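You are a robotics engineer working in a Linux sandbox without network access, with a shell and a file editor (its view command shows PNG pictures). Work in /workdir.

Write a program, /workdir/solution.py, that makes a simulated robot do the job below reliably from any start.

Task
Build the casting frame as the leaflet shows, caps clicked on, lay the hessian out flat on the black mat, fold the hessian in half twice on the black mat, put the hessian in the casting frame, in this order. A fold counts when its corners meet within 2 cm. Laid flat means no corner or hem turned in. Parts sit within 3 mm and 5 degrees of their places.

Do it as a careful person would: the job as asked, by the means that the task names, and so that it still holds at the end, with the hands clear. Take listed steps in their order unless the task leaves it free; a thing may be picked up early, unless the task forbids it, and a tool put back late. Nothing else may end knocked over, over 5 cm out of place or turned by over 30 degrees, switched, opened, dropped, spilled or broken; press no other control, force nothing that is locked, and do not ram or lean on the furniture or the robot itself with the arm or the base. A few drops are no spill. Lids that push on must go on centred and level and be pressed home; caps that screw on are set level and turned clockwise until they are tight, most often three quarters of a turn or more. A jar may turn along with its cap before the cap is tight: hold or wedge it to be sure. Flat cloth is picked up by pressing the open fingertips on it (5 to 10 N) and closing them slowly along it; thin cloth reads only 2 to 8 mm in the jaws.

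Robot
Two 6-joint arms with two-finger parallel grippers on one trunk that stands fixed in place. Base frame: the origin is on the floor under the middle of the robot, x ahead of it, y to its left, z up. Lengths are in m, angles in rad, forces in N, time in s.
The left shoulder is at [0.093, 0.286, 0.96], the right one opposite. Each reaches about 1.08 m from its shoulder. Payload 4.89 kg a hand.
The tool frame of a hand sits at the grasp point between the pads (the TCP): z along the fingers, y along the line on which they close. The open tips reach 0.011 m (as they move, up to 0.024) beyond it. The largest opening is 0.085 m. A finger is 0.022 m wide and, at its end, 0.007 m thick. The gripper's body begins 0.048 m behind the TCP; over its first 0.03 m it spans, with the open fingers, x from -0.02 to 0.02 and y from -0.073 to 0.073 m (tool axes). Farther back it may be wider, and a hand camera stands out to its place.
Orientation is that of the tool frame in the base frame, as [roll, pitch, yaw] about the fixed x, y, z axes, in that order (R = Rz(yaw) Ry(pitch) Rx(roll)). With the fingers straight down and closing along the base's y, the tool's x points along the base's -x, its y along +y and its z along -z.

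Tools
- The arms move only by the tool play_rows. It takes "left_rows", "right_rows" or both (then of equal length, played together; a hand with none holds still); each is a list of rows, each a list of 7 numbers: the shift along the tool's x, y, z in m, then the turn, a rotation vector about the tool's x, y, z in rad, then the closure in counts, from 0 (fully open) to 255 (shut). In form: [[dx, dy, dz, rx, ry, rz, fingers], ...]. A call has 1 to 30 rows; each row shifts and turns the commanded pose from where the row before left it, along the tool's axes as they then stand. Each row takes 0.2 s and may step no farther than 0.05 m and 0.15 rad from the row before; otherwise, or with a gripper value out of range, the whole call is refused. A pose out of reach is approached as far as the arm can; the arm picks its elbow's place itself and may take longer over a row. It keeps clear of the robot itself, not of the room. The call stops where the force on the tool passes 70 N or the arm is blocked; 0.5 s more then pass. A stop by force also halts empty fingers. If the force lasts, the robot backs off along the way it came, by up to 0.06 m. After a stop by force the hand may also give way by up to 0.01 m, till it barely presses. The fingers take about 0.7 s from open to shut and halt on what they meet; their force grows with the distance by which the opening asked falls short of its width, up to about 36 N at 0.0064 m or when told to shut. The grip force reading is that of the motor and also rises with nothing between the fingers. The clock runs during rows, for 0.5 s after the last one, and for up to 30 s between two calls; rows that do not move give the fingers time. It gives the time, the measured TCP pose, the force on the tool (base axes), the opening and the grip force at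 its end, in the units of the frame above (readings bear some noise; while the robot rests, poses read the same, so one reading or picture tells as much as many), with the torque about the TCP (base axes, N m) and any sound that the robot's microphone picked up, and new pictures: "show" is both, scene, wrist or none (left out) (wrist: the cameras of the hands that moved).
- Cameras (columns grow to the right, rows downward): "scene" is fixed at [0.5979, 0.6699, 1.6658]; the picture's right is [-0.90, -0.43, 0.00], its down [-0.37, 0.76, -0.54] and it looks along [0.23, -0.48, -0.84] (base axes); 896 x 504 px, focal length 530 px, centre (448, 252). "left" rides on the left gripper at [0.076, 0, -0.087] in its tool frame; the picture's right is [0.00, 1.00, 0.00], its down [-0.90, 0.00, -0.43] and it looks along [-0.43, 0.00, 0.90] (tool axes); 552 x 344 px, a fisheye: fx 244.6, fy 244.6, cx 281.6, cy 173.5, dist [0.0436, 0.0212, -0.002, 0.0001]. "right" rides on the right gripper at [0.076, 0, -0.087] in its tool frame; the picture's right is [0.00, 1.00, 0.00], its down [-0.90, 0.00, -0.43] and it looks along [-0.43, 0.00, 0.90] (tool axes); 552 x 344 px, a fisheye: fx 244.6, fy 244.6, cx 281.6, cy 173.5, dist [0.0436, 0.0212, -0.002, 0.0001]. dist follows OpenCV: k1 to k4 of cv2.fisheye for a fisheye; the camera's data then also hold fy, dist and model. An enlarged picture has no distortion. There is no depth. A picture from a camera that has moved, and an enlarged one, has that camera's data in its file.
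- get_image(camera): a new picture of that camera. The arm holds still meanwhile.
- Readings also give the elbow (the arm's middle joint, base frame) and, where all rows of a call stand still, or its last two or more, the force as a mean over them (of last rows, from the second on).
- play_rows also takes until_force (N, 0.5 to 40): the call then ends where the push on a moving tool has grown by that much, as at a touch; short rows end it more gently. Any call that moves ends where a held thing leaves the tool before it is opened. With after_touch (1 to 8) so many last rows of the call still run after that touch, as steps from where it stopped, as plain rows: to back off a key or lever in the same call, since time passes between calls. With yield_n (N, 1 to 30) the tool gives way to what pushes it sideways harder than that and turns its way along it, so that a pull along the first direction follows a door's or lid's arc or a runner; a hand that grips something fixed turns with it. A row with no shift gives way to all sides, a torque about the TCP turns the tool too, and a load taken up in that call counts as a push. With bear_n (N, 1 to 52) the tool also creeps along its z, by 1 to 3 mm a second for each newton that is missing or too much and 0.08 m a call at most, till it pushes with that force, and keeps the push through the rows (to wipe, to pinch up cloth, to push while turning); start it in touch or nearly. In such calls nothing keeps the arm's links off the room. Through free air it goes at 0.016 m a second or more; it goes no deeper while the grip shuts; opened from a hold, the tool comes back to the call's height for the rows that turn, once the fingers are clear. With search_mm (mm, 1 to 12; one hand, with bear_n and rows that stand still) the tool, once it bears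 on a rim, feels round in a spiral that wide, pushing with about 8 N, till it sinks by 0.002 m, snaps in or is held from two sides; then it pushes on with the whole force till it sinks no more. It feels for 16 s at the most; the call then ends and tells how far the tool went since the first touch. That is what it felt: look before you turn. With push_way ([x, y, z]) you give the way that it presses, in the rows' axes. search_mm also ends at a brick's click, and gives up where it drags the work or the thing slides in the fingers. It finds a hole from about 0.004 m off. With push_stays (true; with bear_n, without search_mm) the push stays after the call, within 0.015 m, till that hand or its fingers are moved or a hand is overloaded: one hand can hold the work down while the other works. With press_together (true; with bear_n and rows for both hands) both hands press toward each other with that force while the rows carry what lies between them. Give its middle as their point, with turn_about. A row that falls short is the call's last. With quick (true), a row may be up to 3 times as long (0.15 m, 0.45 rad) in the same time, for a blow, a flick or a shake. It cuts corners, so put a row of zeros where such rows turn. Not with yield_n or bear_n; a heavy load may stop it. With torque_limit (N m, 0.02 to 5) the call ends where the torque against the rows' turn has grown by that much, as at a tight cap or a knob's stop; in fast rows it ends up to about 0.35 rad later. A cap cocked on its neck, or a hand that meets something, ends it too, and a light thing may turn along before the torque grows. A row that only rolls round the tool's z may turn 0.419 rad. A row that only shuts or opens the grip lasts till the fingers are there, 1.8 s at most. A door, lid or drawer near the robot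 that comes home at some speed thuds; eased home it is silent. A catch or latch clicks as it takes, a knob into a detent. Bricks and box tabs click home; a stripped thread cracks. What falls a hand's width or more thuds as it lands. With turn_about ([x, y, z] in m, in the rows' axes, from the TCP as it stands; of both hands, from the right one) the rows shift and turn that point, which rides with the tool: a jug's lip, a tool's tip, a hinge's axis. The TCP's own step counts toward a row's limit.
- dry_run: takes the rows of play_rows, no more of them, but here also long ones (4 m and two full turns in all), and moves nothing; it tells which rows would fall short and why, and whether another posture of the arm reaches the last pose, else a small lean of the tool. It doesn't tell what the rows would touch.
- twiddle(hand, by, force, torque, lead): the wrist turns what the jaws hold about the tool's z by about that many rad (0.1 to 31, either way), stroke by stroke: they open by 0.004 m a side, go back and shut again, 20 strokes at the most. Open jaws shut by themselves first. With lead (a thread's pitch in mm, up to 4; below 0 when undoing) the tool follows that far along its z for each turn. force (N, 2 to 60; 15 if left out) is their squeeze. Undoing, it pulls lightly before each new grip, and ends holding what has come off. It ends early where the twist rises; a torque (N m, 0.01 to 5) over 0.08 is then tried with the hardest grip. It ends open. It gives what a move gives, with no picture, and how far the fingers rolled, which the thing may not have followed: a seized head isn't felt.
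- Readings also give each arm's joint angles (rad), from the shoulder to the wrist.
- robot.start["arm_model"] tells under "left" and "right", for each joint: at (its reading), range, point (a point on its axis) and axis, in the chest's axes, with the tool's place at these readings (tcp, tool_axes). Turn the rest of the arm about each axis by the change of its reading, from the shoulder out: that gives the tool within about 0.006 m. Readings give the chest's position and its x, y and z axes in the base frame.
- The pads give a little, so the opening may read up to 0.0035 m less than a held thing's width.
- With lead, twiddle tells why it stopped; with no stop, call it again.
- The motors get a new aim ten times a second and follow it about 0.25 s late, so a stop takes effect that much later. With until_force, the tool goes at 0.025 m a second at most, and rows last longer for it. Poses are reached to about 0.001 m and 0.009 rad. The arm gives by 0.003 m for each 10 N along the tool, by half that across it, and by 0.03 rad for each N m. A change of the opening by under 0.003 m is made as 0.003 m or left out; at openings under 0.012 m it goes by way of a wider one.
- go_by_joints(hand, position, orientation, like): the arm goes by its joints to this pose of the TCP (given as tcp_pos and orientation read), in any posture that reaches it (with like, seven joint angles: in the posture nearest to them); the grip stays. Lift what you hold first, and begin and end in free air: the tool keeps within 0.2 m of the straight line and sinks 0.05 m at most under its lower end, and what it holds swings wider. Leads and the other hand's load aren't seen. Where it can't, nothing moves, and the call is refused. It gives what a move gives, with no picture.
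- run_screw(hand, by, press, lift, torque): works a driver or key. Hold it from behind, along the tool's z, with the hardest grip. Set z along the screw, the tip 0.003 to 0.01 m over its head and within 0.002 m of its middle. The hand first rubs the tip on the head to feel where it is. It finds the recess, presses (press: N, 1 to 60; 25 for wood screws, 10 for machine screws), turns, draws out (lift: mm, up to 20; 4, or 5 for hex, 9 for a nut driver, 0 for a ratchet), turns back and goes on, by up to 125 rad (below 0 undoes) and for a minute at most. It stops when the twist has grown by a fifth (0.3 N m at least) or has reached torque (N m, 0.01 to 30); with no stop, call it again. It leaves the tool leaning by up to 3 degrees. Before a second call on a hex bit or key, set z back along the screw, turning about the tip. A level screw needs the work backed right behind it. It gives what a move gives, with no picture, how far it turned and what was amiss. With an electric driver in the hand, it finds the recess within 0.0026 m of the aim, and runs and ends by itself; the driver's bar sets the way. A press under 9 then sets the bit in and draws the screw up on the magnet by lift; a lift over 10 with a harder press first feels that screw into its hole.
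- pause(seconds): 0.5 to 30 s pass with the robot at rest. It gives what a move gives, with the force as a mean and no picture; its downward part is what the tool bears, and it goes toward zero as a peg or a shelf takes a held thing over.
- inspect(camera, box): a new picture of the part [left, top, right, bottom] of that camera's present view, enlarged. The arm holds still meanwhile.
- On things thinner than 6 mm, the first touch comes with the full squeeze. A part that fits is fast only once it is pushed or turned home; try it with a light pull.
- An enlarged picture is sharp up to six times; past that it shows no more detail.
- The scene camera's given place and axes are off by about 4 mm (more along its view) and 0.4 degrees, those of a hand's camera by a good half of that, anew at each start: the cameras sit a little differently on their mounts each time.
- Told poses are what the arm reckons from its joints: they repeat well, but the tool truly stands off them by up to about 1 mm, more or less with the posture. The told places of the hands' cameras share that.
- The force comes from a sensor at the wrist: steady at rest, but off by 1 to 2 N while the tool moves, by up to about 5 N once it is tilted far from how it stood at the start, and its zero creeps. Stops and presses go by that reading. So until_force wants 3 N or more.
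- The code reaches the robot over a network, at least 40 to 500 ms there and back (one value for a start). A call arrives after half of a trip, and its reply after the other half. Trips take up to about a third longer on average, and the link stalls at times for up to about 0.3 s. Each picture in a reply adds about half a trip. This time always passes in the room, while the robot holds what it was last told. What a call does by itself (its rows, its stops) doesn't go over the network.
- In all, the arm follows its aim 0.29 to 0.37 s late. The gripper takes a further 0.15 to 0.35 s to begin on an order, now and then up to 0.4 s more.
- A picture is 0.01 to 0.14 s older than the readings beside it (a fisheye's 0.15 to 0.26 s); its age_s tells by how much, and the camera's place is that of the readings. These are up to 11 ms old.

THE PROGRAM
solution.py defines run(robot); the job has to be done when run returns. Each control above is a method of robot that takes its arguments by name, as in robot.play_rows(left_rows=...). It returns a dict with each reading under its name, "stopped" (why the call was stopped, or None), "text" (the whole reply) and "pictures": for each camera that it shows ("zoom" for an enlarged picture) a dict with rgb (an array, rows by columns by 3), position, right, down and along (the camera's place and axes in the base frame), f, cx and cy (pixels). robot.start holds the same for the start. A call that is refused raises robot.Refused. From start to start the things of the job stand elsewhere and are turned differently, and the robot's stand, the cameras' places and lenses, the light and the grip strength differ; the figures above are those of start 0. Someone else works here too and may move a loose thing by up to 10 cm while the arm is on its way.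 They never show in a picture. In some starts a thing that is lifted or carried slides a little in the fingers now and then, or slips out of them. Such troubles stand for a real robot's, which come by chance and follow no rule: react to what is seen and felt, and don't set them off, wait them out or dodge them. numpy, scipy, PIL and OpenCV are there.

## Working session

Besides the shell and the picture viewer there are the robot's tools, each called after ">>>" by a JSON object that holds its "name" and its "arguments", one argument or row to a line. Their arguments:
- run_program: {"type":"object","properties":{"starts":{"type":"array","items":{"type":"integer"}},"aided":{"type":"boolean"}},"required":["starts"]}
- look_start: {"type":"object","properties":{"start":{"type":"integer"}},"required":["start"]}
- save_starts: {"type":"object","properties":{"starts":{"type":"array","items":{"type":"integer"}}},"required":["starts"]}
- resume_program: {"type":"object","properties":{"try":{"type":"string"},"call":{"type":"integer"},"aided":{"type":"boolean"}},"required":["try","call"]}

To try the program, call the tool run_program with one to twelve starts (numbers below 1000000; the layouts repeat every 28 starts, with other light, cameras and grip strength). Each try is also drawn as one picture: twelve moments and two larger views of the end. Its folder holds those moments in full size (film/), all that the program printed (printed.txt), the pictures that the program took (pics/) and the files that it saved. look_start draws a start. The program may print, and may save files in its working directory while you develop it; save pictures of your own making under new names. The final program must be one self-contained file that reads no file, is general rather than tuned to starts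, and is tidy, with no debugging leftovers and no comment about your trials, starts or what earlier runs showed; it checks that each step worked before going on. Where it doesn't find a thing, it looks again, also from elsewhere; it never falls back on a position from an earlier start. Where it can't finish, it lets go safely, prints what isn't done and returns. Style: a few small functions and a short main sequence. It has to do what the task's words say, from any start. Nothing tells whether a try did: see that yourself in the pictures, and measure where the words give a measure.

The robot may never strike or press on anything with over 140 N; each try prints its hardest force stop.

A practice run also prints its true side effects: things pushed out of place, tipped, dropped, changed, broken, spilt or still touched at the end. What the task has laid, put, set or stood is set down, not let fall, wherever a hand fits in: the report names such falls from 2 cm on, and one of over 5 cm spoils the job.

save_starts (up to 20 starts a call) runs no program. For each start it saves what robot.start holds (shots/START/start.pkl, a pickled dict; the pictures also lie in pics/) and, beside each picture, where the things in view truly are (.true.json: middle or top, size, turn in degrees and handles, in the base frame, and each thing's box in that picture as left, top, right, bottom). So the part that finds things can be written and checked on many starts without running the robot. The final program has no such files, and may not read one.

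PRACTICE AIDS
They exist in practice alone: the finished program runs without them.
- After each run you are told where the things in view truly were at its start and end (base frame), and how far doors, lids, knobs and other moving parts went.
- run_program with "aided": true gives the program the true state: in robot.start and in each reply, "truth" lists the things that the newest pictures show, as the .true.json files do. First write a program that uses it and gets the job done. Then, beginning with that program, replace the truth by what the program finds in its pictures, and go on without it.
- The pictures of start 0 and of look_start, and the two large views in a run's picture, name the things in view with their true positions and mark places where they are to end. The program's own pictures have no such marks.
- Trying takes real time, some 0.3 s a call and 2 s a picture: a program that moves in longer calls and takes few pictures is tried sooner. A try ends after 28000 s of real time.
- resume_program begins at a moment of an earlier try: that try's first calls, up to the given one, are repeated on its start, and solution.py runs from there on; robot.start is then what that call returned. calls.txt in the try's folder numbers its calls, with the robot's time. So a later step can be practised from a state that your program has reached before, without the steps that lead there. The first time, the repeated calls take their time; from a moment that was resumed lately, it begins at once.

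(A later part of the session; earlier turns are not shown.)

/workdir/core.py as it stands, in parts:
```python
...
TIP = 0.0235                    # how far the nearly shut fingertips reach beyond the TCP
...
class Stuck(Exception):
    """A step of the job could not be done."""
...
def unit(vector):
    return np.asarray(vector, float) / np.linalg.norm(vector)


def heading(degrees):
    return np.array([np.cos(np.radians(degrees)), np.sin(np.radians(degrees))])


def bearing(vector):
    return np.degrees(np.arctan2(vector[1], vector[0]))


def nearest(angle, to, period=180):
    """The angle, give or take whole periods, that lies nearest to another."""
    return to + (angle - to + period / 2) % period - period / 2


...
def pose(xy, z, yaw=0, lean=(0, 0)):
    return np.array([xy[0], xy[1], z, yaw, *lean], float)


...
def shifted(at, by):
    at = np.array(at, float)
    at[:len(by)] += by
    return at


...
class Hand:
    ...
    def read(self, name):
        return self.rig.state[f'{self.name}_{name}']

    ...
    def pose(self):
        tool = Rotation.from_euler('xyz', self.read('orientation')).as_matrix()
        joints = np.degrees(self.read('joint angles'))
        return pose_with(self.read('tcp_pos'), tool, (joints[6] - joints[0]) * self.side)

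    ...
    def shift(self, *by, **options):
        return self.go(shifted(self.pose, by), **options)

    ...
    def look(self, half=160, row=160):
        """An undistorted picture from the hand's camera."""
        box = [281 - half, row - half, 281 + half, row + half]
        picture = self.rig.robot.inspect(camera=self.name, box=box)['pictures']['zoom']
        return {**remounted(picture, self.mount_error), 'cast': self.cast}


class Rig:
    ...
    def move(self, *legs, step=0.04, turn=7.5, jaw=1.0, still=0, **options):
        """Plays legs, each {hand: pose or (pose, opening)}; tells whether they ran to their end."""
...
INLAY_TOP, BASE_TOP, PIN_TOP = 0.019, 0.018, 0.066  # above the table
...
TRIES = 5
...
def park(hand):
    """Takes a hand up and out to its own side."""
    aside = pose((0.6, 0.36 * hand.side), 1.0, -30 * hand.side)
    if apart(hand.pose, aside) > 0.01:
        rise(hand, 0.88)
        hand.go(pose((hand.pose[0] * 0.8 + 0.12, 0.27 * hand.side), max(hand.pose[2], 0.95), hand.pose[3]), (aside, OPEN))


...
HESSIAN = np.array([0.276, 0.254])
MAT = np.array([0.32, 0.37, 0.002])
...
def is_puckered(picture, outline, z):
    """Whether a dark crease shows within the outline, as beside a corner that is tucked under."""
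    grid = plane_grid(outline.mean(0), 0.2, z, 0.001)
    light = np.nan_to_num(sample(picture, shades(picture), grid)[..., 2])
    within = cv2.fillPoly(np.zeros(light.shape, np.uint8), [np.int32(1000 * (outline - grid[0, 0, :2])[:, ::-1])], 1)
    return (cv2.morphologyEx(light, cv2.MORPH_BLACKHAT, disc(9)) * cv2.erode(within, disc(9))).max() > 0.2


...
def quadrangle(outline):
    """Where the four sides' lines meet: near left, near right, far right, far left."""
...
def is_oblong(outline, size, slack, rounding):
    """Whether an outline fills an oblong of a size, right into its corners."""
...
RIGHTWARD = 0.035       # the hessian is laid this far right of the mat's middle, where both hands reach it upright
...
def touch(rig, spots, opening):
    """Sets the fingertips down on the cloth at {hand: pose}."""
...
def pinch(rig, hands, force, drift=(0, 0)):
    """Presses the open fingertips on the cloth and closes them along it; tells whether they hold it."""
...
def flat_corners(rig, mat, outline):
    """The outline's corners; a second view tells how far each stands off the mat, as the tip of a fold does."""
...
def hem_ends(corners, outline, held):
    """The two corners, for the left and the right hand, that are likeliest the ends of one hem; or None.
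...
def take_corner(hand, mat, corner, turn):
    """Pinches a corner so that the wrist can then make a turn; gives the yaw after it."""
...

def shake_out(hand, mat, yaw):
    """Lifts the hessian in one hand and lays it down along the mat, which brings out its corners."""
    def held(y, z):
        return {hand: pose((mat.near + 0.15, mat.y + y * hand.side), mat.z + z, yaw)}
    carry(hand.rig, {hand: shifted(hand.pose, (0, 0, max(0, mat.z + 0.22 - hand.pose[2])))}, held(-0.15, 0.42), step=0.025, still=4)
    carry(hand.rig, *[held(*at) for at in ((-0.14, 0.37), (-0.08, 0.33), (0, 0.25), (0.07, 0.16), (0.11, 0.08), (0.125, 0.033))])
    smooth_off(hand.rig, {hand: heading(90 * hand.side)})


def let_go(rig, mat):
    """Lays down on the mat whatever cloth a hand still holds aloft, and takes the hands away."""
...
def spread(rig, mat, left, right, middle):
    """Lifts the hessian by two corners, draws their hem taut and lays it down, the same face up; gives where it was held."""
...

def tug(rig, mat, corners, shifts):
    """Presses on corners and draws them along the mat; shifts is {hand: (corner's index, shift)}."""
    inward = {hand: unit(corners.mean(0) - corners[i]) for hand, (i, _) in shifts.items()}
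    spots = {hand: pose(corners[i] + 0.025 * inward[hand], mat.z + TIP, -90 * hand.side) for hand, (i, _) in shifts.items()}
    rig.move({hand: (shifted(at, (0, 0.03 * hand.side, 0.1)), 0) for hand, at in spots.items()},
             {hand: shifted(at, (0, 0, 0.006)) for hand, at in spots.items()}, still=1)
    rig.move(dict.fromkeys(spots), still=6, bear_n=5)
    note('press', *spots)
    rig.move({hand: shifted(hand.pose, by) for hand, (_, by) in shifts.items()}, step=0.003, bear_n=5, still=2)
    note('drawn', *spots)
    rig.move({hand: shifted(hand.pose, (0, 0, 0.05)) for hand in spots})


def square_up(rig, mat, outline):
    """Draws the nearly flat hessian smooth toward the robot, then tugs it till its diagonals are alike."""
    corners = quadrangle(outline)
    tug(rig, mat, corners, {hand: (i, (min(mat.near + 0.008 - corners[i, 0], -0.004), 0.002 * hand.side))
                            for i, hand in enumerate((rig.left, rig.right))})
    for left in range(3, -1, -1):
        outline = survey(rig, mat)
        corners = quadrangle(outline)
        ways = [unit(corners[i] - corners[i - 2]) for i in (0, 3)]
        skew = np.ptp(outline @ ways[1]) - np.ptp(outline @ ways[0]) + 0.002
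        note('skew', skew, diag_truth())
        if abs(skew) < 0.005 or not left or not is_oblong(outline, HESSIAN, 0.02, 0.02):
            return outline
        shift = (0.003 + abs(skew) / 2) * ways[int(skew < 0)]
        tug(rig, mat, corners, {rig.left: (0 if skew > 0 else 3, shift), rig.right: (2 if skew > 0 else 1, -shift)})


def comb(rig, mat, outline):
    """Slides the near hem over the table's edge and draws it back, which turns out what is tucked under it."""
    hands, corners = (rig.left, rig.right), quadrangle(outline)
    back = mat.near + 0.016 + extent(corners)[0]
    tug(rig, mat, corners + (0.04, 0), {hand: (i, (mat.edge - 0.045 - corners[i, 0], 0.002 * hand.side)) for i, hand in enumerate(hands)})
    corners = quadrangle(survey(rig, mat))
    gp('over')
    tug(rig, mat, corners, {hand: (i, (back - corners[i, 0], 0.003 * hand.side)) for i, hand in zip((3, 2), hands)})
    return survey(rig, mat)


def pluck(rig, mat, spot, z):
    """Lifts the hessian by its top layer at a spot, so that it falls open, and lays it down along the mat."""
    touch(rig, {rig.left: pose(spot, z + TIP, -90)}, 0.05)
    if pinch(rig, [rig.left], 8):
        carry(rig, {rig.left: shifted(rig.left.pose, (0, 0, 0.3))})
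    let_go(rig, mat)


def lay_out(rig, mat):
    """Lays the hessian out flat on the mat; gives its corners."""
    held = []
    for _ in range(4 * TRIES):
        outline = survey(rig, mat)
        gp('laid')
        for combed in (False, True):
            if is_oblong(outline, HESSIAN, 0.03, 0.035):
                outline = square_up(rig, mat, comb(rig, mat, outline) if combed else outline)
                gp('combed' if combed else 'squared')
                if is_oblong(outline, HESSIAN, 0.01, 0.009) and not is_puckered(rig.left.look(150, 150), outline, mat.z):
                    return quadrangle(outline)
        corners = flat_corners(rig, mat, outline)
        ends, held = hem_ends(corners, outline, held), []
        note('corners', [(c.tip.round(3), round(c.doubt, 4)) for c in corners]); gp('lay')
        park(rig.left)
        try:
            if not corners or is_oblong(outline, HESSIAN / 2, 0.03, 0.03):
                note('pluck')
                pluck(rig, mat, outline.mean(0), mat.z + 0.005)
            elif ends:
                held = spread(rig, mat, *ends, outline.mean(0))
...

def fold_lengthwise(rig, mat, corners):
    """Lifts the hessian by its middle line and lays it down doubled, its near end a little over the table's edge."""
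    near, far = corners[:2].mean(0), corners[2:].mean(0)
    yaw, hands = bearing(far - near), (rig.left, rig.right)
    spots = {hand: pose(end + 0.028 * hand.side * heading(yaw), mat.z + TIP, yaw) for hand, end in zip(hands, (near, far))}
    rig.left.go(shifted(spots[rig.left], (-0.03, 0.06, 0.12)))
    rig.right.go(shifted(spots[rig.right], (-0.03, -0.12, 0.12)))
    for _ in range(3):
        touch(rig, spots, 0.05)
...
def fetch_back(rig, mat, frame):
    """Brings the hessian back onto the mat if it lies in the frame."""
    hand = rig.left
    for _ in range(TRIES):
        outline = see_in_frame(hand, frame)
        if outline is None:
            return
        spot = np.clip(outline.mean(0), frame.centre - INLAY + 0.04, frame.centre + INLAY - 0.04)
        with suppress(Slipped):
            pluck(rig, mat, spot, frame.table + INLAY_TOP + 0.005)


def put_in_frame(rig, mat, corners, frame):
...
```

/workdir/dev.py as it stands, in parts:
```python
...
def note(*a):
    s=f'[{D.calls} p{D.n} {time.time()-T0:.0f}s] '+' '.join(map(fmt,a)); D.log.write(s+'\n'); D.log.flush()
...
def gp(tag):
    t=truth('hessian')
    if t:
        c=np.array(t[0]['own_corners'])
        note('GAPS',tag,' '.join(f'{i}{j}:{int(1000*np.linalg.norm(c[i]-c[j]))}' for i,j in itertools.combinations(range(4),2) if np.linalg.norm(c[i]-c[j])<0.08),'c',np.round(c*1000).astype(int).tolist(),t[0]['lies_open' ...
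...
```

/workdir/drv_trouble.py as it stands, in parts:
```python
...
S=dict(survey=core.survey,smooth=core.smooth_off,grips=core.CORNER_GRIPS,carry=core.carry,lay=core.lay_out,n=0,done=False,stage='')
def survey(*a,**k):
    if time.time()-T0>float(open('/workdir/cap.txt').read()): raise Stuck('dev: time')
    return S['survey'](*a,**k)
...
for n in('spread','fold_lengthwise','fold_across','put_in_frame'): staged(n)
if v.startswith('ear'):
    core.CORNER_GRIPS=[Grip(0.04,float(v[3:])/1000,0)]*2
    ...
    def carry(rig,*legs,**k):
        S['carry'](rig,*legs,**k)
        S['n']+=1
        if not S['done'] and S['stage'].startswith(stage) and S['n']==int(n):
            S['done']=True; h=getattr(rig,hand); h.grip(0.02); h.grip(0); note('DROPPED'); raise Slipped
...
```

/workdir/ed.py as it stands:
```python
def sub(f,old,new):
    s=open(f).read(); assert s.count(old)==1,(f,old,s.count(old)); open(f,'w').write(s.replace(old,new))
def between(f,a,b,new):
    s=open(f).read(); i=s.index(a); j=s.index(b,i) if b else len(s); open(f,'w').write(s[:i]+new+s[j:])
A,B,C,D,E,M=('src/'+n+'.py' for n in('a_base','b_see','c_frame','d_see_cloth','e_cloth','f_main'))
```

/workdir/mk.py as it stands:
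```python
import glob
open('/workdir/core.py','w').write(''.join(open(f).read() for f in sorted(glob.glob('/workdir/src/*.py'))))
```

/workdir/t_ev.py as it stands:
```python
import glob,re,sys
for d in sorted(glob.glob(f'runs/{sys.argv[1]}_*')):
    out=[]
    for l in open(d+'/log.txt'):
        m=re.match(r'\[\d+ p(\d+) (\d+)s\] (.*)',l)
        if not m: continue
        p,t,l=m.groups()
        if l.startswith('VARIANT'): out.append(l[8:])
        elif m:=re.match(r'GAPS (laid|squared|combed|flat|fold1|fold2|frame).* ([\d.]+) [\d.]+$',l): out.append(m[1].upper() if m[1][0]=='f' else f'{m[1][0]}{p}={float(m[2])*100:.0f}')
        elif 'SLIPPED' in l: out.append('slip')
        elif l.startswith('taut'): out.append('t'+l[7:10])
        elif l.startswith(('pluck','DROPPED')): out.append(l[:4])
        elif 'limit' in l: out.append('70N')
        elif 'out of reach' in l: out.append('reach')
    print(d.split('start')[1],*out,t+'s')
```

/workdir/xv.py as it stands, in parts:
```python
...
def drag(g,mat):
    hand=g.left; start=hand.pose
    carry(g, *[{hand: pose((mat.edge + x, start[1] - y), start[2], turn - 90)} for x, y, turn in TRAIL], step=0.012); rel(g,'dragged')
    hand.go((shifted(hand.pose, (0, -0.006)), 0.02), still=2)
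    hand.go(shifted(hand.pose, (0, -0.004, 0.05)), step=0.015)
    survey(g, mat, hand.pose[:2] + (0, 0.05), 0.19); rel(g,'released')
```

View /workdir/v/a.jpg

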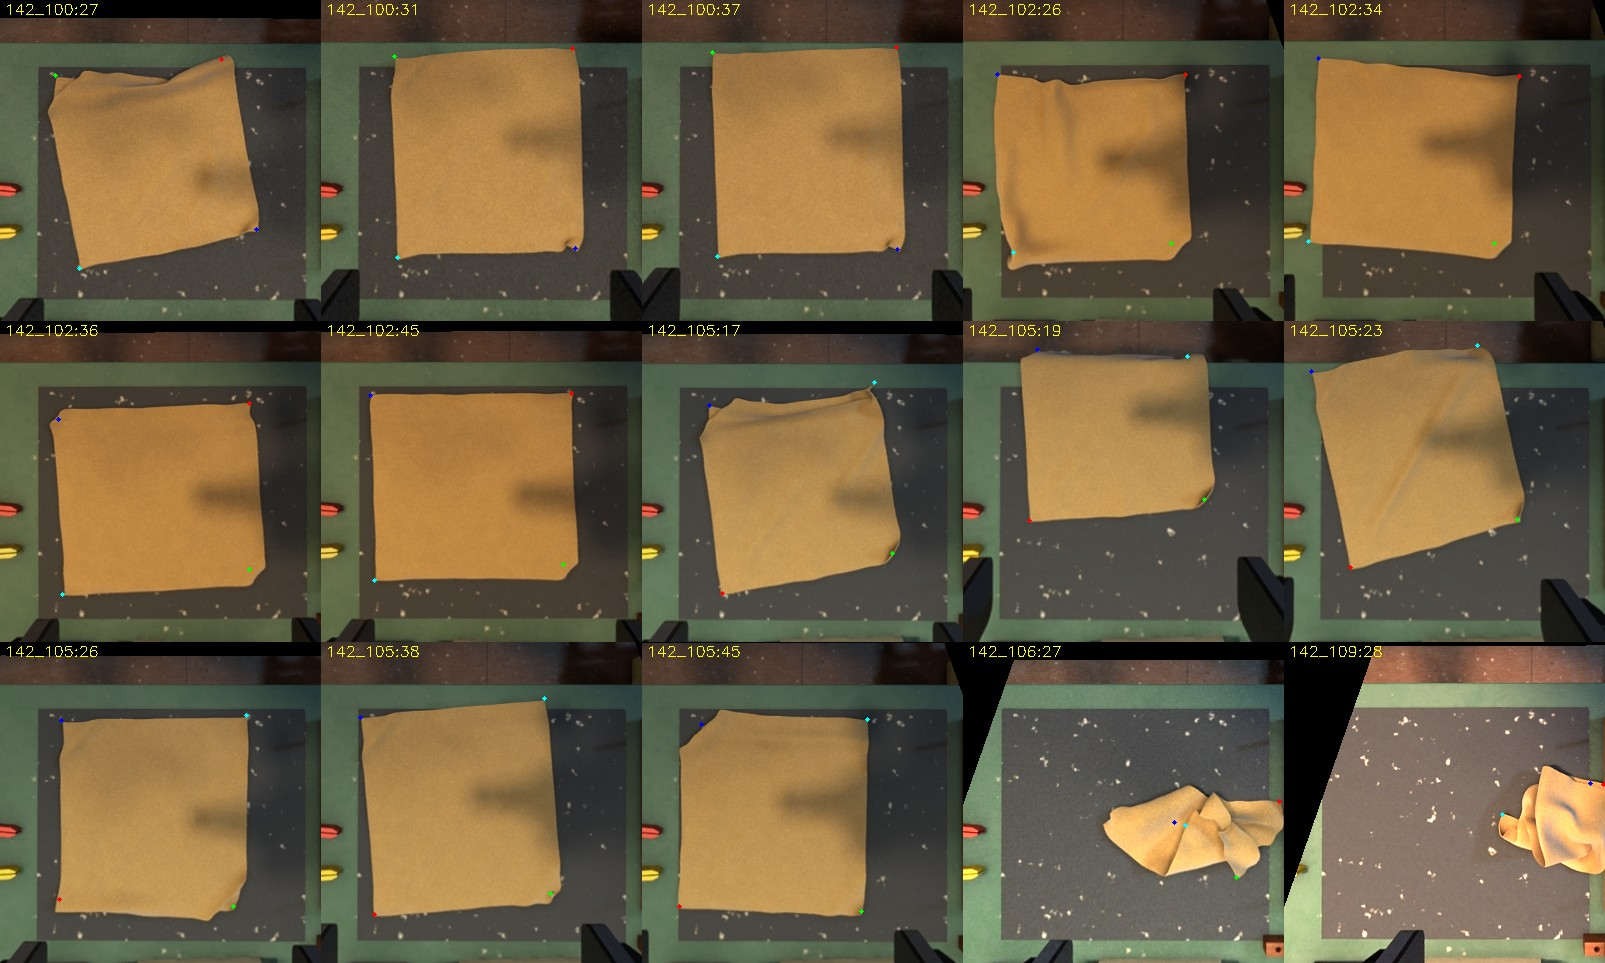

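```bash
cd /workdir && cat > e_tmp.py <<'E'
from ed import *
between(E,"def tug(rig, mat, corners, shifts):","def square_up",'''def drag(rig, spots, *shifts):
    """Presses shut fingertips on the cloth at {hand: pose} and draws it along; each shift is {hand: offset from there}."""
    rig.move({hand: (shifted(at, (0, 0.03 * hand.side, 0.1)), 0) for hand, at in spots.items()},
             {hand: shifted(at, (0, 0, 0.006)) for hand, at in spots.items()}, still=1)
    rig.move(dict.fromkeys(spots), still=6, bear_n=5)
    note('press', *spots)
    rig.move(*[{hand: shifted(hand.pose, by) for hand, by in shift.items()} for shift in shifts], step=0.003, bear_n=5, still=2)
    note('drawn', *spots)
    rig.move({hand: shifted(hand.pose, (0, 0, 0.05)) for hand in spots})


def tug(rig, mat, corners, shifts):
    """Draws corners along the mat; shifts is {hand: (corner's index, shift)}."""
    drag(rig, {hand: pose(corners[i] + 0.025 * unit(corners.mean(0) - corners[i]), mat.z + TIP, -90 * hand.side)
               for hand, (i, _) in shifts.items()}, {hand: by for hand, (_, by) in shifts.items()})


''')
between(E,"def comb(rig, mat, outline):","def fold_lengthwise",'''def comb(rig, mat, outline):
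    """Slides the near hem over the table's edge and draws it back, which turns out what is tucked under it."""
    hands, corners = (rig.left, rig.right), quadrangle(outline)
    tug(rig, mat, corners + (0.04, 0), {hand: (i, (mat.edge - 0.045 - corners[i, 0], 0.002 * hand.side)) for i, hand in enumerate(hands)})
    corners = quadrangle(survey(rig, mat))
    gp('over')
    far, aside = mat.near + 0.014 + HESSIAN.max(), mat.y - RIGHTWARD / 2 - corners[2:, 1].mean()
    tug(rig, mat, corners + (-0.012, 0), {hand: (i, (far - corners[i, 0], aside + 0.003 * hand.side)) for i, hand in zip((3, 2), hands)})
    return survey(rig, mat)


def turn_round(rig, mat, outline):
    """Turns the nearly flat hessian a quarter round to the left, by two fingertips pressed on its diagonal."""
    def spot(hand, part):
        turn = start + part * (135 - start)
        return pose(middle + part * (goal - middle) + 0.13 * hand.side * heading(turn), mat.z + TIP, turn - 90 - 90 * hand.side)
    corners, goal = quadrangle(outline), np.array((mat.near + 0.15, mat.y - RIGHTWARD / 2))
    middle, start = corners.mean(0), bearing(corners[3] - corners[1])
    spots = {hand: spot(hand, 0) for hand in (rig.left, rig.right)}
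    drag(rig, spots, *[{hand: spot(hand, part) - at for hand, at in spots.items()} for part in np.linspace(0.1, 1, 10)])
    return survey(rig, mat)


def lies_flat(rig, mat, outline):
    on_mat = np.all(np.abs(outline - (mat.near + MAT[0] / 2, mat.y)) < MAT[:2] / 2 + 0.01)
    return on_mat and is_oblong(outline, HESSIAN, 0.01, 0.009) and not is_puckered(rig.left.look(150, 150), outline, mat.z)


def smooth_out(rig, mat, outline):
    """Works on a nearly flat hessian without lifting it; gives its outline and whether it lies flat."""
    for remedy in (square_up, comb, square_up) + 3 * (turn_round, comb, square_up):
        if not is_oblong(outline, HESSIAN, 0.04, 0.04):
            break
        outline = remedy(rig, mat, outline)
        gp({square_up: 'squared', comb: 'combed', turn_round: 'turned'}[remedy])
        if remedy is square_up and lies_flat(rig, mat, outline):
            return outline, True
    return outline, False


def pluck(rig, mat, spot, z):
    """Lifts the hessian by its top layer at a spot, so that it falls open, and lays it down on the mat."""
    touch(rig, {rig.left: pose(spot, z + TIP, -90)}, 0.05)
    if not pinch(rig, [rig.left], 8):
        raise Slipped
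    carry(rig, {rig.left: shifted(rig.left.pose, (0, 0, 0.3))})
    shake_out(rig.left, mat, -90, 0.5)


def lay_out(rig, mat):
    """Lays the hessian out flat on the mat; gives its corners."""
    held = []
    for _ in range(4 * TRIES):
        outline = survey(rig, mat)
        gp('laid')
        outline, flat = smooth_out(rig, mat, outline)
        if flat:
            return quadrangle(outline)
        corners = flat_corners(rig, mat, outline)
        ends, held = hem_ends(corners, outline, held), []
        note('corners', [(c.tip.round(3), round(c.doubt, 4)) for c in corners]); gp('lay')
        park(rig.left)
        try:
            if not corners or is_oblong(outline, HESSIAN / 2, 0.03, 0.03):
                note('pluck')
                pluck(rig, mat, outline.mean(0), mat.z + 0.005)
            elif ends:
                held = spread(rig, mat, *ends, outline.mean(0))
            else:
                hand = rig.left if corners[0].tip[1] > mat.y else rig.right
                shake_out(hand, mat, take_corner(hand, mat, corners[0], nearest(-90 * hand.side - corners[0].inward, 0, 360)))
        except Slipped:
            note('SLIPPED lay')
            let_go(rig, mat)
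    raise Stuck('the hessian would not lie flat')


''')
sub(E,"def shake_out(hand, mat, yaw):","def shake_out(hand, mat, yaw, sweep=0.9):")
sub(E,"mat.y + y * hand.side), mat.z + z, yaw)}","mat.y + sweep * y * hand.side), mat.z + z, yaw)}")
sub(E,"""            pluck(rig, mat, spot, frame.table + INLAY_TOP + 0.005)
""","""            pluck(rig, mat, spot, frame.table + INLAY_TOP + 0.005)
        let_go(rig, mat)
""")
E
python3 e_tmp.py && python3 mk.py && sed -i 's/laid|squared|combed|flat/laid|squared|combed|turned|flat/' t_ev.py && python3 - <<'E'
s=open('/workdir/drv_trouble.py').read()
s=s.replace("if v.startswith('ear'):","""if v=='turn':
    lf=core.lies_flat
    def picky(*a):
        S['k']=S.get('k',0)+1; S['done']=True
        return lf(*a) and S['k']>2
    core.lies_flat=picky
elif v.startswith('ear'):""")
open('/workdir/drv_trouble.py','w').write(s)
E
echo 0 > counter.txt; echo 840 > cap.txt; echo "turn spread:1:left spread:2:right spread:1:right spread:2:left turn fold_l:1:right fold_l:1:left spread:1:left spread:2:right spread:1:right spread:2:left" > variants.txt; cp drv_trouble.py solution.py
```

```text
(no output)
```

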